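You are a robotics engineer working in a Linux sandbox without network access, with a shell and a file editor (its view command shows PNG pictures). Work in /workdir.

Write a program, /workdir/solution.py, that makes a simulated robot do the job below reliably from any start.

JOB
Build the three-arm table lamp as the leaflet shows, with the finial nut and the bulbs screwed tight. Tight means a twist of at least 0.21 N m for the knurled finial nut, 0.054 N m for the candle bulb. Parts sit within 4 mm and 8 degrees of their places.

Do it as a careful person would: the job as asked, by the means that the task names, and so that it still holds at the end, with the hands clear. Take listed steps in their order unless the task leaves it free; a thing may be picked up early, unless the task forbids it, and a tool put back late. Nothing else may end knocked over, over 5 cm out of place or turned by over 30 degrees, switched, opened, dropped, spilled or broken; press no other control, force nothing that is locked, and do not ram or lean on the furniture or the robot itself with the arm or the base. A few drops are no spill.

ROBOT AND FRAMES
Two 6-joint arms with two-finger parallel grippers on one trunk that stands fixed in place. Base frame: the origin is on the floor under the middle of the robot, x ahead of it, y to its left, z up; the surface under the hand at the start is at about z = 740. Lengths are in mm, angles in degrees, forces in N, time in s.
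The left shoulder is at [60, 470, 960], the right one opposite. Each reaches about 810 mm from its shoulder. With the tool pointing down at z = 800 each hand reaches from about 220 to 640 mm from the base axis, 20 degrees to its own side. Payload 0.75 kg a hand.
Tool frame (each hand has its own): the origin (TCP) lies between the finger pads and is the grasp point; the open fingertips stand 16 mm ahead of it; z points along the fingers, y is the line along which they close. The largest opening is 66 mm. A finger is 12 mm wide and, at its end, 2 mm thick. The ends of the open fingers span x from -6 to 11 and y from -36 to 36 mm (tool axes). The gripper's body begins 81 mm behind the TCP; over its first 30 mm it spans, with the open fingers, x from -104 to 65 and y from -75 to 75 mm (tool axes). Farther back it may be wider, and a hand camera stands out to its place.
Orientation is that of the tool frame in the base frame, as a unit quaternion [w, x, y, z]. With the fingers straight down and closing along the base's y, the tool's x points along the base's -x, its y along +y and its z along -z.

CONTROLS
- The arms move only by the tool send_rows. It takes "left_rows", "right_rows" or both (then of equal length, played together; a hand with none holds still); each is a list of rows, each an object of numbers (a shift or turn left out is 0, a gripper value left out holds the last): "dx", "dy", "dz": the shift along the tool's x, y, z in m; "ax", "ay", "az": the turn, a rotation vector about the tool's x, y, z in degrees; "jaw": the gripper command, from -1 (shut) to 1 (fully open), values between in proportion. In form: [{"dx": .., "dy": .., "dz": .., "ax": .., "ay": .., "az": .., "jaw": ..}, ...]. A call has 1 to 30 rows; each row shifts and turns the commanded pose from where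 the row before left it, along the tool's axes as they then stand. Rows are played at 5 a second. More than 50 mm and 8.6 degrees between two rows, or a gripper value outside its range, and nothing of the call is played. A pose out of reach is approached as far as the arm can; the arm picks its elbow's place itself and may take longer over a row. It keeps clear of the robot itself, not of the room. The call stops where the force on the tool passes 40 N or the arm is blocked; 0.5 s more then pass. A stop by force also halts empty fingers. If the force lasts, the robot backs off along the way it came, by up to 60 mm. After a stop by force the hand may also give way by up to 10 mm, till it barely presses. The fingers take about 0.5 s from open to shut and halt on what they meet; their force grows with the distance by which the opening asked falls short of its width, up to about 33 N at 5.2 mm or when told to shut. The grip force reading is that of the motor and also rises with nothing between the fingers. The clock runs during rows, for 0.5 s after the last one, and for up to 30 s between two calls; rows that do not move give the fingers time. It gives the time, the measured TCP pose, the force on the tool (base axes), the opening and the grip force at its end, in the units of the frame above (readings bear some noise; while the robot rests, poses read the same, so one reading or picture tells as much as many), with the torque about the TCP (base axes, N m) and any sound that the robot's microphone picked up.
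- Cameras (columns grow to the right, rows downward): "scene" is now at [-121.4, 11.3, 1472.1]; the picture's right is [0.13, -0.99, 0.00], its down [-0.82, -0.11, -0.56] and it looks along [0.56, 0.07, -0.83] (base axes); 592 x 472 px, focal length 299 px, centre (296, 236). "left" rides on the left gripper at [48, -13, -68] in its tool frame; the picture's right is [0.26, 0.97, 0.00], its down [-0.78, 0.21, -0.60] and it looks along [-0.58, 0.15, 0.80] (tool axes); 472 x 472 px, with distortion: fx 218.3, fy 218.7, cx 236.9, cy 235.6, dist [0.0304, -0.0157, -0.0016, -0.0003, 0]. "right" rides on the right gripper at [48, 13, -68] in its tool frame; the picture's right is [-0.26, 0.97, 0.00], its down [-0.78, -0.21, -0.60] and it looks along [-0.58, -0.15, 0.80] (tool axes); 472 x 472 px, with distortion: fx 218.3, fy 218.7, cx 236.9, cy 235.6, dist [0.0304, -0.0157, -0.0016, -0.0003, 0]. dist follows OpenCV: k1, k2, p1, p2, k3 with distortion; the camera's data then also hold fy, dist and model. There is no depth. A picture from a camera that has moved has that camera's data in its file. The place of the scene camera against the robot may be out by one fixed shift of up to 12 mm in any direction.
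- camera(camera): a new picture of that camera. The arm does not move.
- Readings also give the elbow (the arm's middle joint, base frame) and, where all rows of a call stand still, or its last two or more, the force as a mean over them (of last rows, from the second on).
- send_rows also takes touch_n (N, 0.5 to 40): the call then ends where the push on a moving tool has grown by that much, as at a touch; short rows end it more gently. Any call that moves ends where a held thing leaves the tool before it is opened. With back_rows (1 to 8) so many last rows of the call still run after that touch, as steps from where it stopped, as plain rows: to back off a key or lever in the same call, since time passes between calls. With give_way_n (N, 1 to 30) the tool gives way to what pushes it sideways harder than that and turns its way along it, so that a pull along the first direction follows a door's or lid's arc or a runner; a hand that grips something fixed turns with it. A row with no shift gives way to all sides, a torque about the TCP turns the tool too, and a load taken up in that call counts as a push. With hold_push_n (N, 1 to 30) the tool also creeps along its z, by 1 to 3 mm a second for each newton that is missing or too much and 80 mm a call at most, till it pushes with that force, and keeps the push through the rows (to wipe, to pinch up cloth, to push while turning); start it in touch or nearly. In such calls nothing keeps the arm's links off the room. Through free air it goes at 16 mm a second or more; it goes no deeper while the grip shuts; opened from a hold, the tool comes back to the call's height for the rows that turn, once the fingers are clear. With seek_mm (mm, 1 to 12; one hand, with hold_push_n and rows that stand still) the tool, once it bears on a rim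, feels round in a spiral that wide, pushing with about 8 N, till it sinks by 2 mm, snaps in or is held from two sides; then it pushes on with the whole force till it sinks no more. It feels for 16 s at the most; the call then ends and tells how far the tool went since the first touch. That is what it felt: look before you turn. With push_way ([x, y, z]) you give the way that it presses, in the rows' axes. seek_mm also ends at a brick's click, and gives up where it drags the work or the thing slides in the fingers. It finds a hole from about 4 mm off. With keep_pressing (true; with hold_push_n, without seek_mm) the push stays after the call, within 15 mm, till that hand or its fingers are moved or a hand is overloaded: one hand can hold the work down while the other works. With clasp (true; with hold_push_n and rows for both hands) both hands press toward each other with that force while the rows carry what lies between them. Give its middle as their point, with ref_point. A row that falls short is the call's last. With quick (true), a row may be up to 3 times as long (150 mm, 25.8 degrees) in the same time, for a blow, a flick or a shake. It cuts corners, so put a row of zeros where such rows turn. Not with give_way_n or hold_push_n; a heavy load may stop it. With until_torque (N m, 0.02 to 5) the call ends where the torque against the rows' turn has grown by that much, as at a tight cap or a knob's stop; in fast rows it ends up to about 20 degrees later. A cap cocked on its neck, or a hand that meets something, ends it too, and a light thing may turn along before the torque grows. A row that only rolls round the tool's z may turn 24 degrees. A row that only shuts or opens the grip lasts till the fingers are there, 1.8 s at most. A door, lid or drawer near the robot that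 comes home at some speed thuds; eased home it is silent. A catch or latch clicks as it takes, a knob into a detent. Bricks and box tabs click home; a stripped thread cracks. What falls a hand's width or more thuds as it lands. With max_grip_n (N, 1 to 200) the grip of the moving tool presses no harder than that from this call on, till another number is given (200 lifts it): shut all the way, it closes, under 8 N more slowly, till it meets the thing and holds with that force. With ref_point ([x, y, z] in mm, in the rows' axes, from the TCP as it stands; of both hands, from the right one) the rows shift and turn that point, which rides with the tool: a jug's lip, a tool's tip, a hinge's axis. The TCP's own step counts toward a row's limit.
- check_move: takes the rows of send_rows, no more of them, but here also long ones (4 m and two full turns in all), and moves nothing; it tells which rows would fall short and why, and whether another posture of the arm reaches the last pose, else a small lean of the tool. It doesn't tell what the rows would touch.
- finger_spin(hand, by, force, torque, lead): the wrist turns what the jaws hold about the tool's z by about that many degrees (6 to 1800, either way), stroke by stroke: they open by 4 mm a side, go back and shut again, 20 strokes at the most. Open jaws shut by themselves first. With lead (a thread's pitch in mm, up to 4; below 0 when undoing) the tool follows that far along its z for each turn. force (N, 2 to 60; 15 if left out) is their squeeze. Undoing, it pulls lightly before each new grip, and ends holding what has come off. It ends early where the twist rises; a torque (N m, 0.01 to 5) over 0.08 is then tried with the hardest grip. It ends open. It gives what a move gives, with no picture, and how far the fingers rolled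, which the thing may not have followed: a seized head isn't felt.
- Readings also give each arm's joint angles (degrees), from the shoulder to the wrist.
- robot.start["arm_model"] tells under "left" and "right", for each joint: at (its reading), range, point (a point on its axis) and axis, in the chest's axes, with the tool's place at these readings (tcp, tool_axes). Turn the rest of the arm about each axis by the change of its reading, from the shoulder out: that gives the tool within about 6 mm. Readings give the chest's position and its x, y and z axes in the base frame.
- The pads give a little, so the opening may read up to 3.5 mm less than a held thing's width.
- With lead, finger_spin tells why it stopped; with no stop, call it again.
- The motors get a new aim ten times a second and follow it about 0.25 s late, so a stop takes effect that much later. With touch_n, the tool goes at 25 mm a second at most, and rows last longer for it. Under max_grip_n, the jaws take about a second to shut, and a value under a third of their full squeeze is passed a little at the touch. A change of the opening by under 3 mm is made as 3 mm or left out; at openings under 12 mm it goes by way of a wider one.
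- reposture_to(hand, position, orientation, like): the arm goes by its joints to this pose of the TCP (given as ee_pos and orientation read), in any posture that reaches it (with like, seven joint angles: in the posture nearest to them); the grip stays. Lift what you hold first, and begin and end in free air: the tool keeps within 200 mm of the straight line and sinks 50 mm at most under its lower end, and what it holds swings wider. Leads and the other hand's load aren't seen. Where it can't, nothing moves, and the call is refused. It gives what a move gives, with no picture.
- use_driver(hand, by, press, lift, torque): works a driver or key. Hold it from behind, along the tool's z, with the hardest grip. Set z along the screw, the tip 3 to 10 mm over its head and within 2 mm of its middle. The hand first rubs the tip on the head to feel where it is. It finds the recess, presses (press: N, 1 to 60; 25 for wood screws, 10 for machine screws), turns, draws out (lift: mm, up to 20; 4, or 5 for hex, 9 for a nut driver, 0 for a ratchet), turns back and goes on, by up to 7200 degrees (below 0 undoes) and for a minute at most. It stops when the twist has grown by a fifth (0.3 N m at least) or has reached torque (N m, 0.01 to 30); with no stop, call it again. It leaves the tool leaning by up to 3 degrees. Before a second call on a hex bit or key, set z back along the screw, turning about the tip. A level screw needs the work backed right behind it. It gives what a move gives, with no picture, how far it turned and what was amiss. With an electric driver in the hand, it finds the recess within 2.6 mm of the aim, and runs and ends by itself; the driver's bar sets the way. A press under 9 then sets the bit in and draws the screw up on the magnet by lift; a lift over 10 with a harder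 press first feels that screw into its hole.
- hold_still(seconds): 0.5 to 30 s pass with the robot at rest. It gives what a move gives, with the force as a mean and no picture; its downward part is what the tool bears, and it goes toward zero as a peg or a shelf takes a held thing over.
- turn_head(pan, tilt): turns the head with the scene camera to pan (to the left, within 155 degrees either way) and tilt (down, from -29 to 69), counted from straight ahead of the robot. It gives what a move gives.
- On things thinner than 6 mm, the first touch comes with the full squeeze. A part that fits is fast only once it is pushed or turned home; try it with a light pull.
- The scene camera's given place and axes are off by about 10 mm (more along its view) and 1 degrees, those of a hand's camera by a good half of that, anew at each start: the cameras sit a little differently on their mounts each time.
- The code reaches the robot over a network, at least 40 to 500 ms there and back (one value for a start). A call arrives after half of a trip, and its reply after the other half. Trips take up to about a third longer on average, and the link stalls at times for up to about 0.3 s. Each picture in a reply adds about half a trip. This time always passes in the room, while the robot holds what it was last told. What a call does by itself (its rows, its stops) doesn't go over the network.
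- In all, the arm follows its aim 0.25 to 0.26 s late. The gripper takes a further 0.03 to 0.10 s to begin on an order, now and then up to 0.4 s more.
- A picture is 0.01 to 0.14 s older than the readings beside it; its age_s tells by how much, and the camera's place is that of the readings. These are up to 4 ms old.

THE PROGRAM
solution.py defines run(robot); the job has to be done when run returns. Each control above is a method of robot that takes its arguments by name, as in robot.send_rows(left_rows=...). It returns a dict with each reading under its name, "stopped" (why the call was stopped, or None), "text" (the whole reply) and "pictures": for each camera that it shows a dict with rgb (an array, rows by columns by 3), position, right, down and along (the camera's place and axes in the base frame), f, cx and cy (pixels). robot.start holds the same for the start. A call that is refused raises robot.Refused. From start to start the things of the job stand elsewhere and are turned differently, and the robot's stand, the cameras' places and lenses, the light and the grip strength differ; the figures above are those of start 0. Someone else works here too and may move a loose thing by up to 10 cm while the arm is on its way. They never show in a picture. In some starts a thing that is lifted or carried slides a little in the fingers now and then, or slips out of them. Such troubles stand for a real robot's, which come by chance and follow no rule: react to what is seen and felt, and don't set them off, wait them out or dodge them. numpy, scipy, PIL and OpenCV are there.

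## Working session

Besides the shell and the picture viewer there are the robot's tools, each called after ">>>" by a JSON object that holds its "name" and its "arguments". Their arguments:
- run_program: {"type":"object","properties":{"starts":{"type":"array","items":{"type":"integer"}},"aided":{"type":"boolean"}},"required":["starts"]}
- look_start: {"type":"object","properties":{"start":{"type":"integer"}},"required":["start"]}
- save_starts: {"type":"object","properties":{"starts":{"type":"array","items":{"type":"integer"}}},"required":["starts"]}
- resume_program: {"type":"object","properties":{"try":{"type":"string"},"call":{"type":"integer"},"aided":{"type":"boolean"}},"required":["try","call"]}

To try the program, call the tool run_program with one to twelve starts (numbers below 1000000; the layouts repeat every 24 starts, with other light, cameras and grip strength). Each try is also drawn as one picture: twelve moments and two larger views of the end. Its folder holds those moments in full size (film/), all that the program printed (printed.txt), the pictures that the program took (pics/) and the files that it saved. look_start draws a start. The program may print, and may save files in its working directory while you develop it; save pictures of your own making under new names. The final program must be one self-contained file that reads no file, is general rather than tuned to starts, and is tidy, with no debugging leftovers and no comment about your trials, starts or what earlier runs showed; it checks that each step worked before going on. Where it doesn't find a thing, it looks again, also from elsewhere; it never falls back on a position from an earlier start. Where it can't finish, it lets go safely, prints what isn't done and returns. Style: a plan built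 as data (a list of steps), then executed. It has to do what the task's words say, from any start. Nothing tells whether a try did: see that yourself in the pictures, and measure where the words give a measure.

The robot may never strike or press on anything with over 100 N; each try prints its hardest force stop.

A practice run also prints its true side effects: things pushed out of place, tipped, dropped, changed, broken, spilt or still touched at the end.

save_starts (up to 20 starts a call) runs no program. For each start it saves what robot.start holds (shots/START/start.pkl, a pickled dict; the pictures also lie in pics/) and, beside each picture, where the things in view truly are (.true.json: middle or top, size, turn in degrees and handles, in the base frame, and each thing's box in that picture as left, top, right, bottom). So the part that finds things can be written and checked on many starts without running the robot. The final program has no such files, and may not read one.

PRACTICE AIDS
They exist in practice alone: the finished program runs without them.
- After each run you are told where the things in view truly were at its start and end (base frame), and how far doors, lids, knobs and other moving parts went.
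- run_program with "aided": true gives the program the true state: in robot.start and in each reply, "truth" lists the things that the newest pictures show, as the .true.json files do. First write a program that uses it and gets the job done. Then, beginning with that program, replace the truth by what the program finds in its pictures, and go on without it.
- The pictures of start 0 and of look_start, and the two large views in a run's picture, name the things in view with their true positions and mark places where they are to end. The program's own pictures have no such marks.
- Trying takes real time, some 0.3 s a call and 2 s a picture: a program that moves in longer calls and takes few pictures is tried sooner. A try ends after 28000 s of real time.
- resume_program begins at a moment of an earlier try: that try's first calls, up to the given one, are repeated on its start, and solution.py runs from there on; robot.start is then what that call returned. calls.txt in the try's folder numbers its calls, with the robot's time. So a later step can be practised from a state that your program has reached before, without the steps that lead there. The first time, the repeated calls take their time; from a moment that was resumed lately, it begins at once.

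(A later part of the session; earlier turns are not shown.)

```bash
cd /workdir/dev; cat src/30_view* src/35_calibrate* src/40_fit* src/42_find*
```

```text
# ------------------------------------------------------------------ pictures

class View:
    """A picture from a hand's camera, with the arm's readings at that moment."""

    def __init__(self, arm, picture, joints, opening):
        self.arm, self.joints, self.opening = arm, joints, opening
        self.rgb = np.ascontiguousarray(picture["rgb"], np.uint8)
        self.focal = np.array([picture["f"], picture.get("fy", picture["f"])], float)
        self.centre = np.array([picture["cx"], picture["cy"]], float) - 0.5
        self.distortion = np.array(picture.get("dist", np.zeros(5)), float)
        self.size = np.array(self.rgb.shape[1::-1])
        self.place()

    def place(self):
        self.tool = self.arm.tool(self.joints)
        self.camera = self.arm.camera(self.joints, self.arm.errors)
        self.eye, self.fingers = self.camera[:3, 3], None

    def pixels(self, points):
        """Where points of the room lie in the picture; far outside if they are behind the camera."""
        local = (points - self.eye) @ self.camera[:3, :3]
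        x, y = np.moveaxis(local[..., :2] / np.maximum(local[..., 2:], 1e-3), -1, 0)
        k1, k2, p1, p2, _ = self.distortion
        r2 = np.minimum(x * x + y * y, 2.5)
        scale = 1 + k1 * r2 + k2 * r2 * r2
        bent = np.stack([x * scale + 2 * p1 * x * y + p2 * (r2 + 2 * x * x),
                         y * scale + 2 * p2 * x * y + p1 * (r2 + 2 * y * y)], -1)
        return np.where((local[..., 2:] > 5) & (r2[..., None] < 2.5), bent * self.focal + self.centre, -1e3)

    def slopes(self, pixels):
        """The lines of sight through pixels, as x and y per unit of depth in the camera's frame."""
        matrix = np.array([[self.focal[0], 0, self.centre[0]], [0, self.focal[1], self.centre[1]], [0, 0, 1]])
        return cv2.undistortPoints(np.asarray(pixels, float).reshape(-1, 1, 2), matrix, self.distortion)[:, 0]

    def rays(self, pixels):
        slopes = self.slopes(pixels)
        return unit(np.c_[slopes, np.ones(len(slopes))] @ self.camera[:3, :3].T)

    def hand_distance(self):
        """For every fourth pixel, how far away the hand's own fingers are; infinite where they don't show."""
        if self.fingers is None:
            grid = np.stack(np.meshgrid(*[np.arange(0, size + 3, 4) for size in self.size]), -1)
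            rays = self.rays(grid) @ self.tool[:3, :3]
            eye, nearest = carried(inverse(self.tool), self.eye), np.full(len(rays), np.inf)
            for side, (normals, offsets) in itertools.product((1, -1), FINGER_WALLS):
                mirror = np.array([1, side, 1])
                room = offsets + 0.9 - normals @ (eye * mirror - [0, self.opening / 2, 0])
                speed = (rays * mirror) @ normals.T + 1e-12
                first, last = np.where(speed < 0, room / speed, 0).max(1), np.where(speed > 0, room / speed, 1e3).min(1)
                nearest = np.where(first < last, np.minimum(nearest, first), nearest)
            self.fingers = cv2.erode(nearest.reshape(grid.shape[:2]).astype(np.float32), np.ones((2, 2)), anchor=(0, 0))
        return self.fingers

    def shows(self, pixels, distance=np.inf):
        """Whether something at these pixels, so far away, is in the picture and not behind a finger."""
        inside = ((pixels > 2) & (pixels < self.size - 3)).all(-1)
        cell = np.where(inside[..., None], pixels // 4, 0).astype(int)
        return inside & (self.hand_distance()[cell[..., 1], cell[..., 0]] >= distance)

    def colours(self, pixels):
        """Red, green and blue at a table of pixels."""
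        return cv2.remap(self.rgb, pixels.astype(np.float32), None, cv2.INTER_LINEAR) * self.arm.balance


def ramp(value, zero, one):
    return np.clip((value - zero) / (one - zero), 0, 1)


def stuff_map(rgb):
    """For each colour in a table, how well it fits each kind of stuff."""
    hue, saturation, value = np.moveaxis(cv2.cvtColor(rgb / np.float32(255), cv2.COLOR_RGB2HSV), -1, 0)
    red = (hue + 180) % 360 - 180
    yellow = ramp(hue, 28, 36) * ramp(hue, 80, 66)
    fits = np.zeros((STUFFS,) + hue.shape, np.float32)
    fits[FELT] = ramp(hue, 75, 95) * ramp(hue, 170, 158) * ramp(saturation, 0.07, 0.13)
    fits[BRASS] = yellow * np.maximum(ramp(saturation + (hue - 42) * 0.022, 0.56, 0.7), ramp(value, 0.85, 0.95))
    fits[BRASS] = np.maximum(fits[BRASS], 0.8 * ramp(value, 0.82, 0.92) * ramp(hue, 150, 100))
    fits[BLUE] = ramp(hue, 186, 194) * ramp(hue, 240, 225) * ramp(saturation, 0.15, 0.3)
    fits[PINK] = ramp(red, -50, -35) * ramp(red, 22, 12) * ramp(saturation, 0.08, 0.16) * ramp(value, 0.08, 0.15)
    fits[CLOTH] = ramp(hue, 158, 168) * ramp(hue, 315, 300) * ramp(saturation, 0.15, 0.28)
    fits[WHITE] = ramp(saturation, 0.42, 0.3) * ramp(value, 0.15, 0.28) * np.prod(1 - fits[[FELT, PINK, CLOTH]], 0)
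    fits[BLACK] = ramp(value, 0.33, 0.2) * ramp(saturation * value, 0.07, 0.04)
    fits[STEEL] = ramp(saturation, 0.45, 0.3) * (1 - 0.7 * fits[FELT])
    fits[WOOD] = ramp(hue, 20, 26) * ramp(hue, 48, 42) * ramp(saturation, 0.25, 0.35) * ramp(saturation, 0.85, 0.72)
    return fits

# ------------------------------------------------------------------ calibration

def find_tracks(views):
    """Spots that show in several pictures: rows of (picture, spot, slope x, slope y)."""
    sift, spots = cv2.SIFT_create(700, contrastThreshold=0.01), []
    for view in views:
        own = [other.rgb.max(2) for other in views if other.arm is view.arm]
        fingers = cv2.dilate((np.median(own, 0) < 55).astype(np.uint8), np.ones((11, 11), np.uint8))
        keys, marks = sift.detectAndCompute(cv2.cvtColor(view.rgb, cv2.COLOR_RGB2GRAY), 1 - fingers)
        spots.append((view.slopes(np.array([key.pt for key in keys]) - 0.25), unit(np.sqrt(marks)).astype(np.float32)))
    parent = {}

    def root(item):
        while parent.setdefault(item, item) != item:
            item = parent[item]
        return item

    for i, j in itertools.combinations(range(len(views)), 2):
        likeness = spots[i][1] @ spots[j][1].T
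        best, second = np.argsort(-likeness, 1)[:, :2].T
        own = np.arange(len(best))
        clear = (1 - likeness[own, best] < 0.6 * (1 - likeness[own, second])) & (likeness.argmax(0)[best] == own)
        own, best = own[clear], best[clear]
        if len(own) < 12:
            continue
        _, agree = cv2.findEssentialMat(spots[i][0][own], spots[j][0][best], np.eye(3), cv2.RANSAC, 0.99,
                                        0.8 / views[i].focal[0], 40)
        if agree is not None and agree.sum() >= max(11, len(own) / 3):
            for a, b in np.c_[own, best][agree[:, 0] > 0]:
                parent[root((i, a))] = root((j, b))
    groups = {}
    for item in list(parent):
        groups.setdefault(root(item), []).append(item)
    tracks = [group for group in groups.values() if 3 <= len(group) == len({i for i, _ in group})]
    return np.array([(i, number, *spots[i][0][k]) for number, track in enumerate(tracks) for i, k in track])


def summed(index, values, count):
    total = np.zeros((count,) + values.shape[1:])
    np.add.at(total, index, values)
    return total


WOBBLE = np.array([0.1, 0.1, 0.1, 0.02, 0.02, 0.02])     # how far a single picture's pose may be off besides


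def calibrate(arms, views):
    """Finds the arms' errors from a set of overlapping pictures.  Returns the spots' places in the room."""
    tracks = find_tracks(views)
    shot, spot, seen = tracks[:, 0].astype(int), tracks[:, 1].astype(int), tracks[:, 2:]
    count, size, spots = len(views), len(Arm.SPREAD), spot.max() + 1
    spread = np.r_[np.tile(Arm.SPREAD, len(arms)), np.tile(WOBBLE, count)]
    unknown = np.zeros(len(spread))
    points = None
    for round_ in range(22):
        cameras, chain = np.zeros((count, 4, 4)), np.zeros((count, 6, len(unknown)))
        for i, view in enumerate(views):
            own, wobble = arms.index(view.arm) * size, len(arms) * size + 6 * i
            tried = unknown[own:own + size] + 0.01 * np.vstack([np.zeros(size), np.eye(size)])
            poses = view.arm.camera(view.joints, tried)
            chain[i, :, own:own + size] = to_step(inverse(poses[0]) @ poses[1:]).T / 0.01
            chain[i, :, wobble:wobble + 6] = np.eye(6)
            cameras[i] = poses[0] @ from_step(unknown[wobble:wobble + 6])
        turns, eyes = cameras[shot, :3, :3], cameras[shot, :3, 3]
        if points is None or round_ in (4, 8):
            rays = unit(np.einsum("nij,nj->ni", turns, np.c_[seen, np.ones(len(seen))]))
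            across = np.eye(3) - rays[:, :, None] * rays[:, None]
            normal = summed(spot, across, spots) + 1e-6 * np.eye(3)
            points = np.linalg.solve(normal, summed(spot, across @ eyes[..., None], spots))[..., 0]
            usable = (np.linalg.eigvalsh(normal)[:, 0] > 0.01)[spot]
        local = np.einsum("nji,nj->ni", turns, points[spot] - eyes)
        depth = np.maximum(local[:, 2:], 30)
        miss = (local[:, :2] / depth - seen) * views[0].focal[0]
        tolerance = max(0.35, 10 * 0.7 ** round_)
        weight = usable * (local[:, 2] > 30) / (1 + (length(miss) / tolerance) ** 2) / tolerance ** 2
        by_local = np.concatenate([np.tile(np.eye(2), (len(miss), 1, 1)), -(local[:, :2] / depth)[..., None]], 2)
        by_local *= (views[0].focal[0] / depth)[..., None]
        by_pose = np.concatenate([-by_local, np.radians(np.cross(by_local, local[:, None]))], 2)
        by_point = by_local @ turns.transpose(0, 2, 1)
        pose_t, point_t = (part.transpose(0, 2, 1) * weight[:, None, None] for part in (by_pose, by_point))
        loose = np.linalg.inv(summed(spot, point_t @ by_point, spots) + 1e-6 * np.eye(3))
        pull = summed(spot, point_t @ miss[..., None], spots)
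        link = np.zeros((spots, count, 6, 3))
        link[spot, shot] = pose_t @ by_point
        link = link.reshape(spots, -1, 3)
        eased = link @ loose
        stiffness = -np.tensordot(eased, link, ([0, 2], [0, 2]))
        for i, block in enumerate(summed(shot, pose_t @ by_pose, count)):
            stiffness[6 * i:6 * i + 6, 6 * i:6 * i + 6] += block
        slope = summed(shot, pose_t @ miss[..., None], count).ravel() - (eased @ pull).sum(0)[:, 0]
        chain = chain.reshape(6 * count, -1)
        information = chain.T @ stiffness @ chain + np.diag(spread ** -2.0)
        change = -np.linalg.solve(information, chain.T @ slope + unknown / spread ** 2)
        unknown += change
        points -= (loose @ (pull + ((chain @ change) @ link)[..., None]))[..., 0]
    for k, arm in enumerate(arms):
        arm.errors = unknown[k * size:(k + 1) * size]
    for view in views:
        view.place()
    return points[np.bincount(spot[usable & (length(miss) < 1)], minlength=spots) >= 3]


def balance_colours(arm, views):
    """Takes out the camera's colour cast, by the green of the mat."""
    pixels = np.vstack([view.rgb[::4, ::4] for view in views if view.arm is arm])
    hue, saturation, value = np.moveaxis(cv2.cvtColor(pixels, cv2.COLOR_RGB2HSV), -1, 0)
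    green = np.median(pixels[(hue > 40) & (hue < 80) & (saturation > 35) & (value > 60)], 0)
    arm.balance = (np.array([0.83, 1, 0.82]) * 120 / green).astype(np.float32)


def levelling(points, heights, tolerances):
    """The motion that brings most of the points to their heights; each tolerance leaves out more of the rest."""
    middle = points.mean(0)
    terms, plane = np.c_[np.ones(len(points)), (points - middle)[:, :2]], np.zeros(3)
    for tolerance in tolerances:
        weighted = terms.T / (1 + ((heights - points[:, Z] - terms @ plane) / tolerance) ** 2) ** 2
        plane = np.linalg.solve(weighted @ terms + np.diag([0, 1e3, 1e3]), weighted @ (heights - points[:, Z]))
    return shift(middle) @ from_step([0, 0, plane[0], *np.degrees([plane[2], -plane[1]]), 0]) @ shift(-middle)


# ------------------------------------------------------------------ measuring parts in pictures

@dataclass
class Lines:
    """Points on the lines of some parts that should show in one view."""
    view: View
    points: np.ndarray
    normals: np.ndarray     # across the lines, in the picture
    stuff: np.ndarray       # before and beyond each line


def hidden(eye, points, shape, pose):
    """Which of the points a shape hides from the eye."""
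    ways, to_middle = points - eye, carried(pose, shape.middle) - eye
    behind = length(np.cross(unit(ways), to_middle)) < shape.reach
    if behind.any():
        back = inverse(pose)
        behind[behind] = shape.meets(carried(back, eye), carried(back, points[behind]))[1] < length(ways[behind]) - 1
    return behind


def sight(view, placed, others):
    """The lines that a view should show of the placed shapes, which the others may hide."""
    found = []
    for shape, pose in placed:
        eye = carried(inverse(pose), view.eye)
        points, across, stuff = shape.edges(eye, max(2.5 * length(eye - shape.middle) / view.focal[0], 2.5))
        found.append((carried(pose, points), across @ pose[:3, :3].T, stuff, np.full(len(points), len(found))))
    points, across, stuff, owner = map(np.concatenate, zip(*found))
    pixels = view.pixels(points)
    along = unit(view.pixels(points + 0.5 * np.cross(across, unit(points - view.eye))) - pixels)
    normals = along[:, ::-1] * [1, -1]
    normals *= np.sign(np.sum(normals * (view.pixels(points + 0.5 * across) - pixels), 1))[:, None]
    shown = view.shows(pixels, length(points - view.eye))
    for k, (shape, pose) in enumerate([*placed, *others]):
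        at_risk = shown & (owner != k)
        shown[at_risk] = ~hidden(view.eye, points[at_risk], shape, pose)
    return Lines(view, points[shown], normals[shown], stuff[shown])


def find_edges(lines, pixels, reach):
    """Searches across each line: the offsets of the edges met, in pixels, and how well each fits the line."""
    offsets = np.arange(-reach - 2.0, reach + 2.1, 0.5)
    across = pixels[:, None] + offsets[:, None] * lines.normals[:, None]
    along = lines.normals[:, None, ::-1] * [1, -1]
    strips = [lines.view.colours(across + side * along) for side in (-1, 0, 1)]
    middle = sum(strips) / 3
    rise = length(middle[:, 5:-3] - middle[:, 3:-5])
    sideways = length(strips[2] - strips[0])[:, 4:-4] / 2
    before, at, after = rise[:, :-2], rise[:, 1:-1], rise[:, 2:]
    peak = (at > before) & (at >= after)
    places = offsets[5:-5] + 0.25 * np.where(peak, (after - before) / np.maximum(2 * at - before - after, 1e-6), 0)
    worth = peak * ramp(at, 2, 9) * ramp(sideways[:, 1:-1] / (at + 1e-6), 0.9, 0.45) * (0.75 + 0.25 * ramp(at, 9, 40))
    fits = stuff_map(middle)
    for side, (own, far) in enumerate([(slice(2, -8), slice(8, -2)), (slice(8, -2), slice(2, -8))]):
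        stuff, outline = lines.stuff[:, side], (lines.stuff[:, 1 - side] == NOTHING)[:, None]
        match = fits[stuff, np.arange(len(pixels))]
        worth *= np.where(stuff[:, None] == NOTHING, 1, np.where(
            outline, (0.3 + 0.7 * match[:, own]) * (1 - 0.5 * match[:, far]), 0.7 + 0.3 * match[:, own]))
    return places, worth


@dataclass
class Fit:
    step: np.ndarray        # from where the parts were thought to be to where they are seen, along the given axes
    motion: np.ndarray      # the same in the room
    support: float          # the share of their lines that were met by fitting edges
    count: int              # how many points on their lines were in sight


def fit(parts, views, axes, spread, others=(), reaches=(5, 2.5, 1.2), leap=np.zeros(6)):
    """Moves parts as one till their lines lie on edges in the pictures.

    They may be off by `spread` along and about the `axes`, after a first leap.
    `reaches` tells how far, in pixels, each round searches.
    """
    spread, step, back = np.maximum(spread, 1e-3), np.array(leap, float), inverse(axes)
    others, sighted = [(part.shape, part.pose) for part in others], None
    for reach in reaches:
        nudged = axes @ from_step(step + 0.05 * np.vstack([np.zeros(6), np.eye(6)])) @ back
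        if sighted is None or length(to_step(back @ inverse(sighted) @ nudged[0] @ axes)) > 2.5:
            sighted = nudged[0]
            seen = [sight(view, [(part.shape, sighted @ part.pose) for part in parts], others) for view in views]
            seen = [lines for lines in seen if len(lines.points) > 3]
        if not seen:
            return Fit(np.zeros(6), np.eye(4), 0.0, 0)
        found = []
        for lines in seen:
            pixels = lines.view.pixels(carried(nudged @ inverse(sighted), lines.points))
            found.append((np.sum((pixels[1:] - pixels[0]) * lines.normals, -1).T / 0.05,
                          *find_edges(lines, pixels[0], reach + 1.5), lines.stuff))
        slopes, places, worth, stuff = map(np.vstack, zip(*found))
        change = np.zeros(6)
        for width in np.geomspace(reach, max(0.45, reach / 3.5), 6):
            miss = places - (slopes @ change)[:, None]
            pull = worth * np.exp(-0.5 * (miss / width) ** 2)
            pull /= (pull.sum(1, keepdims=True) + 0.25) * (2 * width) ** 2
            information = slopes.T @ (slopes * pull.sum(1, keepdims=True)) + np.diag(spread ** -2.0)
            change += np.linalg.solve(information, slopes.T @ (pull * miss).sum(1) - (step + change - leap) / spread ** 2)
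        step += change
    met = (worth * np.exp(-0.5 * ((places - (slopes @ change)[:, None]) / 0.8) ** 2)).max(1)
    support = np.average(met, weights=np.where(stuff.min(1) == NOTHING, 1, 0.4)) * ramp(len(met), 10, 40)
    return Fit(step, axes @ from_step(step) @ back, support, len(met))


def leaps_along(*spans):
    """Leaps on a grid; each span is one of the six ways to move, and the amounts to try."""
    return [sum(np.eye(6)[way] * amount for (way, _), amount in zip(spans, amounts))
            for amounts in itertools.product(*[amounts for _, amounts in spans])]


def best_fit(parts, views, axes, spread, others, leaps, enough):
    """Fits the parts where they should be, and also after each of the leaps if that isn't borne out well enough."""
    best = fit(parts, views, axes, spread, others, (7, 4, 2, 1.2))
    if best.support < enough and leaps:
        tried = [fit(parts, views[-1:], axes, 1.5 * np.array(spread), others, (9, 4, 2), leap) for leap in leaps]
        other = fit(parts, views, axes, spread, others, (4, 2, 1.2), max(tried, key=lambda found: found.support).step)
        if other.support > best.support + 0.05:
            return other
    return best


# ------------------------------------------------------------------ finding things

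def looks(views, points):
    """How much each place of a table of points looks like each stuff, over the pictures that show it."""
    total, weights = np.zeros((STUFFS,) + points.shape[:-1], np.float32), np.full(points.shape[:-1], 0.05, np.float32)
    for view in views:
        pixels = view.pixels(points)
        weight = view.shows(pixels) * np.minimum(300 / length(points - view.eye), 2).astype(np.float32) ** 3
        rows = np.flatnonzero(weight.any(1))
        if len(rows):
            total[:, rows] += weight[rows] * stuff_map(view.colours(pixels[rows]))
            weights += weight
    return total / weights


def grid_over(low, high, step, height=0.0):
    x, y = np.meshgrid(*[np.arange(low[k], high[k], step) for k in (X, Y)], indexing="ij")
    return np.stack([x, y, np.full(x.shape, height)], -1)


class Mat:
    """The felt board that lies on the table."""

    BORDER = 8.0

    def __init__(self, views):
        grid = grid_over(*WORK_SPACE, 4, MAT_TOP)
        patches, _ = ndimage.label(ndimage.binary_opening(looks(views, grid)[FELT] > 0.45))
        felt = grid[patches == np.bincount(patches[patches > 0]).argmax()]
        middle, size, turn = cv2.minAreaRect(felt[:, :2].astype(np.float32))
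        self.frame, self.half = inverse(shift(*middle, 0) @ spin(Z, turn)), np.array(size) / 2 + 2 + self.BORDER

    def depth(self, points):
        """How far inside its edge the points lie."""
        return (self.half - np.abs(points @ self.frame[:2, :3].T + self.frame[:2, 3])).min(-1)

    def floor(self, points):
        return np.where(self.depth(points) > 0, MAT_TOP, TABLE_TOP)


class Volume:
    """The colours of the space over a patch of the table."""

    STEP, LAYERS = 5.0, 20

    def __init__(self, views, mat, low, high):
        self.views, self.mat, self.ground = views, mat, grid_over(low, high, self.STEP)
        self.ground[..., Z] = ndimage.uniform_filter(mat.floor(self.ground), 7)
        self.heights = (np.arange(self.LAYERS) + 0.5) * self.STEP
        self.looks = np.stack([looks(views, self.ground + UP * height) for height in self.heights], 1)

    def likeness(self, shape, pose):
        """How well the shape, at this pose over each place of the ground, agrees with the colours."""
        size = int(shape.reach / self.STEP) + 4
        kernels = np.zeros((STUFFS, self.LAYERS, 2 * size + 1, 2 * size + 1), np.float32)
        for body in shape.bodies:
            cells = np.round(carried(pose, body.skin(2.5)) / self.STEP + [size, size, -0.5]).astype(int)
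            cells = cells[(cells[:, Z] >= 0) & (cells[:, Z] < self.LAYERS)]
            np.add.at(kernels[body.stuff], (cells[:, Z], cells[:, X], cells[:, Y]), float(body.stuff != NOTHING))
        kernels /= kernels.sum()
        shadow = ndimage.binary_dilation(ndimage.binary_fill_holes(kernels.any((0, 1))))
        round_it = kernels.any((0, 2, 3))[:, None, None] & ndimage.binary_dilation(shadow, iterations=2) & ~shadow
        kernels[shape.stuff] -= 0.9 * round_it / round_it.sum()
        return sum(cv2.filter2D(self.looks[stuff, layer], -1, kernels[stuff, layer])
                   for stuff, layer in np.argwhere(kernels.any((2, 3))))

    def guesses(self, kind, tilt, free):
        """For each likely place of a part that rests at this tilt, the poses worth trying."""
        shape = SHAPES[kind]
        poses = spin(Z, np.arange(0, 360, 15)) @ spin(Y, tilt) @ shift(-shape.middle)
        poses[:, Z, 3] -= carried(poses[0], shape.skin)[:, Z].min()
        if kind == "arm":
            poses[:, Z, 3] = RACK_TOP - MAT_TOP
        upright = tilt % 180 == 0 and kind != "arm"
        likeness = np.array([self.likeness(shape, pose) for pose in (poses[:1] if upright else poses)])
        best = likeness.max(0)
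        peaks = np.argwhere((best == ndimage.maximum_filter(best, 7)) & (best > 0.1) & free)
        others = [0, 2, 4, 6] if kind == "hub" else [0] if upright or kind == "arm" else range(0, 24, 3)
        for i, j in sorted(peaks, key=lambda peak: -best[tuple(peak)])[:12 if upright else COUNTS[kind] + 3]:
            yield [Part(kind, shift(self.ground[i, j]) @ poses[(likeness[:, i, j].argmax() + k) % 24]) for k in others]

    def find(self, kinds, known, taken, rounds):
        """Looks for parts of the listed kinds, away from the known parts and from points that are taken."""
        found = []
        for round_ in rounds:
            missing = Counter(kinds) - Counter(part.kind for part in found)
            there, tried = known + found, []
            solid = cKDTree(np.vstack([taken] + [part.skin[::3] for part in there]))
            free = np.isinf(solid.query(self.ground + 12 * UP, distance_upper_bound=5)[0])
            for kind, tilt in [(kind, tilt) for kind in missing for tilt in round_.get(kind, ())]:
                for poses in self.guesses(kind, tilt, free):
                    poses = [guess for guess in poses if not any(guess.overlaps(other) for other in there)]
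                    if poses:
                        part = max(poses, key=lambda guess: self.settle(guess, there, 4, (9, 5, 2.5)))
                        tried.append((self.settle(part, there, 7, (4, 2, 1.2)) - 0.02 * (tilt > 0), part))
            for support, part in sorted(tried, key=lambda pair: -pair[0]):
                part.support = support
                if support > 0.3 and missing[part.kind] and not any(part.overlaps(other) for other in found):
                    missing[part.kind] -= 1
                    found.append(part)
        return found

    def cloths(self, parts):
        """Points on the low heaps of cloth beside the mat."""
        heaps = ndimage.binary_opening((self.looks[CLOTH, 2] > 0.7) & (self.mat.depth(self.ground) < 0), iterations=2)
        points = (self.ground + UP * np.minimum(ndimage.distance_transform_edt(heaps) * 4, 45)[..., None])[heaps]
        return points[cKDTree(np.vstack([part.skin for part in parts])).query(points)[0] > 15]

    def settle(self, part, others, count, reaches):
        """Fits a part whose place is roughly known; returns how well the pictures bear it out."""
        found = fit([part], nearest_views(self.views, part.middle, count), shift(part.middle), loose_spread(part), others, reaches)
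        part.move(found.motion)
        afloat = (part.skin[:, Z] - self.mat.floor(part.skin)).min() if part.kind != "arm" else part.pose[Z, 3] - RACK_TOP
        return found.support * ramp(abs(afloat), 14, 4)


FINDING = [dict(foot=[0], arm=[0], bead=[0]),
           dict(stem=[0], hub=[0], cover=[0], nut=[0], pan=[0], sleeve=[0], bulb=[72, 100], shade=[0, 88]), RESTS]


def leaflet_points(views, spots):
    """The upright leaflet as a sheet of points, from the spots printed on it."""
    spots = spots[(spots[:, Z] > MAT_TOP + 15) & (spots[:, X] > 400) & (spots[:, X] < 1000) & (np.abs(spots[:, Y]) < 450)]
    trios = spots[np.random.default_rng(0).integers(len(spots), size=(300, 3))]
    normals = unit(np.cross(trios[:, 1] - trios[:, 0], trios[:, 2] - trios[:, 0]) + 1e-6)
    agree = np.abs(np.einsum("nkd,nd->nk", spots - trios[:, :1], normals)) < 3
    printed = spots[agree[(agree.sum(1) * (np.abs(normals[:, Z]) < 0.6)).argmax()]]
    middle = printed.mean(0)
    normal = np.linalg.svd(printed - middle, full_matrices=False)[2][2]
    across = unit(np.cross(UP, normal))
    axes = np.array([across, np.cross(normal, across)])
    sheet = grid_over([-450, -400], [450, ((printed - middle) @ axes[1]).max() + 45], 5)[..., :2] @ axes + middle
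    sheet = sheet[:, sheet[:, :, Z].mean(0) > MAT_TOP]
    strips, _ = ndimage.label(np.median(looks(views, sheet[:, 2:12])[WHITE], 1) > 0.8)
    paper = np.flatnonzero(np.isin(strips, np.flatnonzero(np.bincount(strips)[1:] > 8) + 1))
    return sheet[paper.min():paper.max() + 1].reshape(-1, 3)


def nearest_views(views, point, count):
    shown = [view for view in views if view.shows(view.pixels(point), length(point - view.eye))]
    return sorted(shown, key=lambda view: length(view.eye - point))[:count]


def loose_spread(part):
    """How far a loose part may be from a rough guess."""
    standing = abs(part.pose[Z, Z]) > 0.9
    tilt = 1 if part.kind == "arm" else 0 if standing and part.kind != "shade" else 7
    return np.array([5, 5, 2.5, tilt, tilt, 12])
```

```bash
cd /workdir/dev; cat src/45_room* src/50_hand* src/55_grasp*
```

```text
# ------------------------------------------------------------------ keeping clear of things

def corners_of(low, high):
    return np.array(list(itertools.product(*zip(low, high))), float)


# The hand behind its fingers, as boxes in the tool frame: rail, body, camera and the housing opposite it.
HAND_BOXES = np.array([[(-30, -75, -112), (30, 75, -80)], [(-36, -33, -200), (36, 33, -80)],
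                       [(30, -28, -92), (65, 28, -63)], [(-115, -26, -150), (-36, 26, -80)]], float)
HAND_CORNERS = np.vstack([corners_of(*box) for box in HAND_BOXES])
FINGER_CORNERS = np.vstack([corners_of((x0, y0, z), (x1, y1, z)) for z, x0, x1, y0, y1 in FINGER])
FINGER_PLANES = np.unique(ConvexHull(FINGER_CORNERS).equations.round(4), axis=0).astype(np.float32)
BODY_ALLOWANCE, LINK_RADIUS = 2.0, 45.0


def hand_gap(local, opening):
    """How far points of the tool frame are from the hand, at least."""
    local = local.astype(np.float32)
    mirrored = np.stack([local[..., X], np.abs(local[..., Y]) - opening / 2, local[..., Z]])
    gap = (np.tensordot(FINGER_PLANES[:, :3], mirrored, 1).T + FINGER_PLANES[:, 3]).T.max(0)
    for low, high in HAND_BOXES.astype(np.float32):
        beyond = [np.maximum(low[k] - local[..., k], local[..., k] - high[k]) for k in range(3)]
        gap = np.minimum(gap, np.maximum.reduce(beyond) - BODY_ALLOWANCE)
    return gap


def hand_corners(opening):
    finger = FINGER_CORNERS + [0, opening / 2, 0]
    return np.vstack([finger, finger * [1, -1, 1], HAND_CORNERS + [0, 0, BODY_ALLOWANCE]])


class Obstacles:
    """Points that a hand has to keep away from, sorted into cells."""

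    CELL, FAR = 14.0, 30.0

    def __init__(self, points, floor):
        self.floor, self.tree = floor, cKDTree(points)
        cells = np.floor(points / self.CELL).astype(int)
        keys = (cells - cells.min(0)) @ [1, 1000, 1000000]
        order = np.argsort(keys, kind="stable")
        _, first, counts = np.unique(keys[order], return_index=True, return_counts=True)
        self.centres = (cells[order[first]] + 0.5) * self.CELL
        self.members = points[order[first[:, None] + (np.arange(28) / 28 * counts[:, None]).astype(int)]]

    def gap(self, arm, joints, opening, load=None, enough=FAR):
        """The smallest gap at each of these postures, up to what is enough.  The load is points in the tool frame."""
        _, elbow, wrist, tool = (arm.stand(arm.errors) @ link for link in arm.links(joints + arm.errors[:6]))
        corners = carried(tool, hand_corners(opening))
        gaps = np.minimum((corners[..., Z] - self.floor(corners)).min(1), enough)
        reach = enough + self.CELL * 0.87
        near = np.flatnonzero(((self.centres > corners.min((0, 1)) - reach) & (self.centres < corners.max((0, 1)) + reach)).all(1))
        back = inverse(tool)
        posture, cell = np.nonzero(hand_gap(carried(back, self.centres[near]), opening) < reach)
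        if len(cell):
            np.minimum.at(gaps, posture, hand_gap(carried(back[posture], self.members[near[cell]]), opening).min(1))
        forearm = np.linspace(elbow[:, :3, 3], wrist[:, :3, 3], 8, axis=1)
        gaps = np.minimum(gaps, self.tree.query(forearm, distance_upper_bound=enough + LINK_RADIUS)[0].min(1) - LINK_RADIUS)
        if load is not None:
            points = carried(tool, load)
            gaps = np.minimum(gaps, (points[..., Z] - self.floor(points)).min(1))
            gaps = np.minimum(gaps, self.tree.query(points, distance_upper_bound=enough)[0].min(1) - 2)
        return gaps


def effort(joints, others):
    """About how far, in mm, the hand sweeps between two postures."""
    return length((joints - others) * [8, 8, 6, 2.5, 3.5, 1.5])


def stops_between(arm, ends):
    """Postures that a way between two others might go through: above each end, nearer the shoulder, and high up."""
    poses = arm.tool(ends)
    inward = unit((arm.shoulder - poses[:, :3, 3]) * [1, 1, 0])
    stops = [arm.joints_for(shift(inward * back + UP * lift) @ poses)
             for lift, back in itertools.product((0, 35, 80, 140, 200), (0, 50, 120, 200)) if lift or back]
    for step in np.random.default_rng(0).normal([0, 0, 90, 0, 0, 0], [45, 45, 35, 15, 15, 10], (25, 6)):
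        stops.append(arm.joints_for(shift(poses[:, :3, 3]) @ from_step(step) @ shift(-poses[:, :3, 3]) @ poses))
    for turn, stretch in itertools.product(np.linspace(*np.sort(ends[:, 0]) + [-12, 12], 5), (-25, -5, 15)):
        stops.append([[turn, stretch, 85 - stretch, *ends[:, 3:].mean(0)], [turn, stretch, 85 - stretch, 0, 80, 0]])
    stops = np.vstack(stops)
    return stops[~np.isnan(stops).any(1)]


def plan_route(arm, start, goal, gap_at, margin=16.0):
    """The corners of a way between two postures on which `gap_at` stays above the margin, or else a smaller one."""
    nodes, known = np.array([start, goal]), {}
    at_ends = gap_at(nodes)

    def free(i, j):
        if (i, j) not in known:
            span = effort(nodes[i], nodes[j])
            along = np.linspace(0, span, int(span / 18) + 3)[1:-1]
            needed = np.full(len(along), margin)
            for end, index, distance in ((0, i, along), (1, j, span - along)):
                if index == end:
                    needed = np.minimum(needed, at_ends[end] - 1.5 + 0.08 * distance)
            way = nodes[i] + np.outer(along / max(span, 1e-6), nodes[j] - nodes[i])
            known[i, j] = i == j or all((gap_at(way[k::3]) >= needed[k::3]).all() for k in range(min(3, len(way))))
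        return known[i, j]

    if free(0, 1):
        return nodes[1:]
    stops = stops_between(arm, nodes)
    nodes = np.vstack([nodes, stops[gap_at(stops) >= margin + 3]])
    costs = effort(nodes[2:, None], nodes[2:]) + effort(start, nodes[2:])[:, None] + effort(goal, nodes[2:])
    for i, j in np.column_stack(np.unravel_index(np.argsort(costs, None), costs.shape)) + 2:
        if len(known) > 300:
            break
        if known.get((j, 1), True) and free(0, i) and free(j, 1) and free(i, j):
            return nodes[[i, j, 1]]
    if margin > 5:
        return plan_route(arm, start, goal, gap_at, margin / 2)
    raise Trouble("there is no free way for the arm")


class Room:
    """What stands on the table."""

    def __init__(self, mat, parts, fixed):
        self.mat, self.parts, self.fixed = mat, parts, fixed

    def floor(self, points):
        """The height below which a hand may not go: the table, the mat, the robot's platform and its trunk."""
        trunk = (points[..., X] < 185) & (np.abs(points[..., Y]) < 260)
        return np.select([trunk, points[..., X] < 170], [1600, 860], self.mat.floor(points))

    def family(self, part):
        """A part with all that is mounted on it."""
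        return [part] + [kin for other in self.parts if other.host is part for kin in self.family(other)]

    def of_kind(self, kind):
        return [part for part in self.parts if part.kind == kind]

    def besides(self, parts):
        return [part for part in self.parts if part not in parts and not part.lost]

    def points(self, without=()):
        return np.vstack([self.fixed] + [part.skin for part in self.besides(without)])

    def obstacles(self, without=()):
        return Obstacles(self.points(without), self.floor)


# ------------------------------------------------------------------ moving a hand

FULL_OPENING = 66.0


class Hand:
    """Drives one arm.  Its joints stick, so each is aimed a little beyond where it should go."""

    def __init__(self, robot, side):
        self.robot, self.side, self.arm = robot, side, Arm(side)
        self.way = np.zeros(6)                                   # the way each joint last went
        self.gear_play = np.zeros(6)                             # between the motors and the links
        self.read(robot.start)
        self.aim = self.motors.copy()
        self.sag = np.zeros(6)                                   # what the aim has to make up for besides
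        self.view = None                                         # its camera's newest picture
        self.load = None                                         # the part it holds
        self.way_out = None                                      # where it can back off to from a tight place

    def read(self, reply):
        w, *vector = reply[self.side + "_orientation"]
        T = shift(reply[self.side + "_ee_pos"])
        T[:3, :3] = Rotation.from_quat([*vector, w]).as_matrix()
        self.motors = self.arm.backward(T)
        self.opening = reply[self.side + "_gripper_width"]
        self.twist = np.array(reply[self.side + "_torque"]) @ T[:3, Z]

    @property
    def joints(self):
        return self.motors + self.gear_play

    @property
    def drag(self):
        """How far each joint trails its aim.  The shoulder's friction grows with the arm's stretch."""
        stretch = length((self.arm.links(self.joints)[2][:3, 3] - self.arm.shoulder)[:2])
        return np.array([0.08, 0.0014 * stretch, 0.3, 0.1, 0.12, 0.15])

    @property
    def pose(self):
        return self.arm.tool(self.joints)

    def look(self):
        picture = self.robot.camera(camera=self.side)["pictures"][self.side]
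        camera = shift(picture["position"])
        camera[:3, :3] = Rotation.from_matrix(np.array([picture[key] for key in ("right", "down", "along")]).T).as_matrix()
        before = self.gear_play
        self.gear_play = self.arm.backward(camera @ inverse(self.arm.given_mount)) - self.motors
        self.sag += before - self.gear_play
        self.view = View(self.arm, picture, self.joints, self.opening)
        return self.view

    def send(self, aims, opening=None, **options):
        """Plays one row for each set of joint aims, and sets the fingers during the last ones."""
        poses = self.arm.forward(np.vstack([self.aim, aims]))
        steps = to_step(inverse(poses[:-1]) @ poses[1:]) * ([0.001] * 3 + [1] * 3)
        rows = [dict(zip(("dx", "dy", "dz", "ax", "ay", "az"), map(float, step))) for step in steps]
        if opening is not None:
            rows[max(len(rows) - 4, 0)]["jaw"] = float(min(opening / FULL_OPENING * 2 - 1, 1))
        for first in range(0, len(rows), 30):
            reply = self.robot.send_rows(**{self.side + "_rows": rows[first:first + 30]}, **options)
            self.read(reply)
            if reply["stopped"]:
                self.aim = self.motors.copy()
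                raise Trouble(f"the {self.side} hand was stopped: {reply['stopped']}")
            self.aim = aims[first:first + 30][-1].copy()

    def follow(self, path, speed=1.0, free=True, opening=None):
        """Goes along a list of joint angles, gently at both ends.  What it misses in free air, it learns from."""
        if np.isnan(path).any():
            raise Trouble(f"the {self.side} hand can't reach there")
        path = np.vstack([self.joints, path])
        poses = self.arm.forward(path)
        steps = to_step(inverse(poses[:-1]) @ poses[1:])
        cost = np.maximum(length(steps[:, :3]) / 34, length(steps[:, 3:]) / 7) / speed + 1e-6
        reach = np.r_[0, np.cumsum(cost)]
        count = int(reach[-1]) + 4
        pace = np.minimum(1, np.minimum(np.arange(1, count + 1) / 2, np.arange(count, 0, -1) ** 2 / 12))
        marks = np.cumsum(pace) / pace.sum() * reach[-1]
        rows = np.stack([np.interp(marks, reach, column) for column in path.T], 1)
        here, aims, drag = path[0], [], self.drag
        for row, ahead in zip([path[0], *rows], [rows[2], *rows[1:], rows[-1]]):
            self.way = np.where(np.abs(ahead - here) > 0.015, np.sign(ahead - here), self.way)
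            here = np.where((row - here) * self.way > 0, row, here)
            aims.append(here + self.sag + self.way * drag)
        self.send(np.array(aims + aims[-1:]), opening)
        if free:
            self.sag = np.clip(self.aim - self.joints - self.way * self.drag, -2.5, 2.5)

    def trace(self, poses, speed=0.4, free=True):
        self.follow(self.arm.joints_for(poses), speed, free)

    def glide(self, T, speed=0.4, free=True):
        """Goes straight to a pose."""
        step = to_step(inverse(self.pose) @ T)
        count = int(max(length(step[:3]) / 5, length(step[3:]) / 2)) + 1
        self.trace(self.pose @ from_step(np.outer(np.arange(1, count + 1) / count, step)), speed, free)

    def twirl(self, centre, degrees, rise=0.0, speed=0.8, free=False):
        """Turns about the upright line through a point, rising by so much."""
        shares = np.linspace(0, 1, int(abs(degrees) / 4) + 2)[1:]
        self.trace(shift(0, 0, rise * shares) @ turned_about(centre, degrees * shares) @ self.pose, speed, free)

    def swing(self, corners, opening=None):
        """Goes by the joints through a list of postures."""
        legs = [np.linspace(a, b, 20)[1:] for a, b in zip([self.joints, *corners], corners)]
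        self.follow(np.vstack(legs), opening=opening)

    def open(self, opening):
        self.send(np.tile(self.aim, (3, 1)), opening)

    def shut(self, force):
        self.send(np.tile(self.aim, (3, 1)), 0, max_grip_n=force)


# ------------------------------------------------------------------ choosing grasps

@dataclass
class Grip:
    """The fingers take a part at this height on its axis, with their tips so far beyond."""
    height: float
    depth: float
    width: float
    force: float = 200.0


GRIPS = dict(foot=Grip(117, 5, 7.4), stem=Grip(18, 10, 40), bead=Grip(15, 9, 39.5), hub=Grip(16, 8, 54.8),
             arm=Grip(0, 0, 11), cover=Grip(5, 3.3, 47), nut=Grip(5.5, 3.3, 28), pan=Grip(7, 3.8, 58.4),
             sleeve=Grip(20, 6, 29, 22), bulb=Grip(35, 5.5, 33.5, 16), shade=Grip(46, 8, 54.6, 22))
FINGERTIP = np.array([3.3, 0, 16.3])
SPINS = np.arange(0, 360, 10)


@functools.cache
def grasps_of(kind):
    """The tool's poses in a part's frame: a row for each lean of the hand, a column for each turn about the part."""
    grip, leans = GRIPS[kind], np.arange(-135, 136, 7.5)
    if kind == "arm":
        leans, flips = np.repeat(np.arange(-15, 41, 5), 2), np.tile([0, 180], 12)
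        grasps = shift(1.5, 0, 0.3 + 0.085 * np.abs(leans)) @ spin(Y, leans) @ spin(Z, flips) @ spin(X, 180) @ shift(-FINGERTIP)
        return grasps[hand_gap(carried(inverse(grasps), SHAPES[kind].skin), FULL_OPENING).min(1) > 3, None]
    lowest = 1.6 + grip.depth * np.cos(np.radians(leans)) + 5 * np.abs(np.sin(np.radians(leans)))
    leans, heights = leans[lowest < grip.height + 3], np.maximum(grip.height, lowest)[lowest < grip.height + 3]
    grasps = shift(0, 0, heights) @ spin(Y, leans) @ spin(X, 180) @ shift(UP * grip.depth - FINGERTIP)
    return spin(Z, SPINS) @ grasps[:, None]


@dataclass
class Goal:
    """Where a part is to go."""
    host: Part
    seat: np.ndarray
    entry: float = 0.0      # how far above its seat it meets the host
    period: float = 10.0    # it may be turned about its axis by any multiple of this
    turn: float = 0.0       # how far it is screwed on before it is let go

    @property
    def pose(self):
        return self.seat if self.host is None else self.host.pose @ self.seat


def raised(T, height):
    return shift(0, 0, height) @ T


def backed(T, distance):
    return T @ shift(0, 0, -np.asarray(distance, float))


def withdrawn(T, hand):
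    """Off an upright part that a hand has gripped from above, leaning toward its shoulder to stay within reach."""
    tips, lean = carried(T, FINGERTIP), 15 * unit(np.cross(UP, hand.arm.shoulder - T[:3, 3]))
    return from_step([*tips, *lean]) @ shift(-tips) @ backed(T, 55)


def taking(T, lift=45):
    """The poses by which a hand takes a part at T, and how much closer than usual it may come to things in each."""
    return [(backed(T, 65), 0), (backed(T, 30), 0), (raised(T, 5), 0), (T, 5), (raised(T, lift / 2), 0), (raised(T, lift), 0)]


def giving(T, goal):
    """The same for putting it down."""
    poses = [(raised(T, height), 0) for height in (goal.entry + 32, goal.entry + 6, goal.entry / 2 + 5, 5)] + [(T, 5)]
    if goal.turn:
        turns = np.linspace(0, goal.turn, int(abs(goal.turn) / 25) + 2)[1:]
        poses += [(turned_about(goal.pose[:3, 3], turn) @ T, 5) for turn in turns]
    return poses + [(backed(poses[-1][0], distance), 0) for distance in (20, 50)]


def strain(joints):
    """How awkward postures are: a stretched elbow, a straight wrist, a joint near its end."""
    near_end = np.maximum(0, 12 - np.minimum(joints - JOINT_RANGE[0], JOINT_RANGE[1] - joints))
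    return np.nan_to_num(near_end @ [0.5, 0.5, 1.2, 0.5, 1.2, 0.4], nan=np.inf)


class Ways:
    """What it costs each hand to go through a row of poses, for a table of grasps."""

    def __init__(self, hands, stops, width, obstacles, lean_cost, shunned):
        poses, self.slack = np.stack([pose for pose, _ in stops], -3), np.array([slack for _, slack in stops])
        dislike = lean_cost * angle_between(poses[..., 0, :3, Z], -UP)
        for T in shunned:
            alike = (length(poses[..., :3, 3] - T[:3, 3]) < 20) & (np.sum(poses[..., :3, :3] * T[:3, :3], (-1, -2)) > 2.8)
            dislike += 12 * alike.any(-1)
        self.width, self.obstacles, self.known = width, obstacles, {}
        self.joints = {hand: hand.arm.joints_for(poses) for hand in hands}
        self.least = {}
        for hand, joints in self.joints.items():
            jumps = np.abs(np.diff(joints, axis=-2)).max((-1, -2)) > 50
            self.least[hand] = np.where(jumps, np.inf, strain(joints).max(-1) + dislike)

    def costs(self, hand, row):
        """The cost of each grasp in a row of the table, and the opening that suits it."""
        if (hand, row) not in self.known:
            costs, openings = np.full(self.least[hand].shape[1], np.inf), np.zeros(self.least[hand].shape[1])
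            worth_trying = np.isfinite(self.least[hand][row])
            for room, extra in ((8, 0), (4, 7)):
                if worth_trying.any():
                    joints, opening = self.joints[hand][row, worth_trying], min(self.width + 2 * room, FULL_OPENING)
                    gaps = self.obstacles.gap(hand.arm, joints.reshape(-1, 6), opening, enough=10)
                    gaps = (gaps.reshape(joints.shape[:2]) + self.slack).min(1)
                    tight = np.where(gaps > -1, 0.6 * np.maximum(0, 9 - gaps) ** 2, np.inf)
                    tried = self.least[hand][row, worth_trying] + tight + extra
                    openings[np.flatnonzero(worth_trying)[tried < costs[worth_trying]]] = opening
                    costs[worth_trying] = np.minimum(costs[worth_trying], tried)
                    worth_trying[worth_trying] = (tight > 7) & (opening - 8 > self.width)
            self.known[hand, row] = costs, openings
        return self.known[hand, row]


@dataclass
class Transfer:
    """How a hand takes a part and puts it down."""
    cost: float = np.inf
    hand: Hand = None
    grasp: np.ndarray = None
    spin: float = 0.0       # the part's turn about its axis at the goal
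    openings: tuple = ()


def best_transfer(grasps, take, give, period, ceiling=np.inf):
    """The cheapest grasp that serves at both ends.  Without a way to take the part, it is in the hand already."""
    spins = SPINS[:grasps.shape[1]]
    mismatch = np.where((spins - spins[:, None]) % period == 0, 0, np.inf)
    rows = [(least.min() + (take.least[hand][row].min() if take else 0), hand, row)
            for hand in give.least for row, least in enumerate(give.least[hand])]
    best = Transfer(ceiling)
    for least, hand, row in sorted(rows, key=lambda entry: entry[0]):
        if least >= best.cost:
            break
        first, first_opening = take.costs(hand, row) if take else (np.where(spins == 0, 0, np.inf), 0 * spins)
        if first.min() < best.cost:
            last, last_opening = give.costs(hand, row)
            total = first[:, None] + last + mismatch
            a, b = np.unravel_index(total.argmin(), total.shape)
            if total[a, b] < best.cost:
                best = Transfer(total[a, b], hand, grasps[row, a], spins[b] - spins[a], (first_opening[a], last_opening[b]))
    return best if best.hand else Transfer()
```

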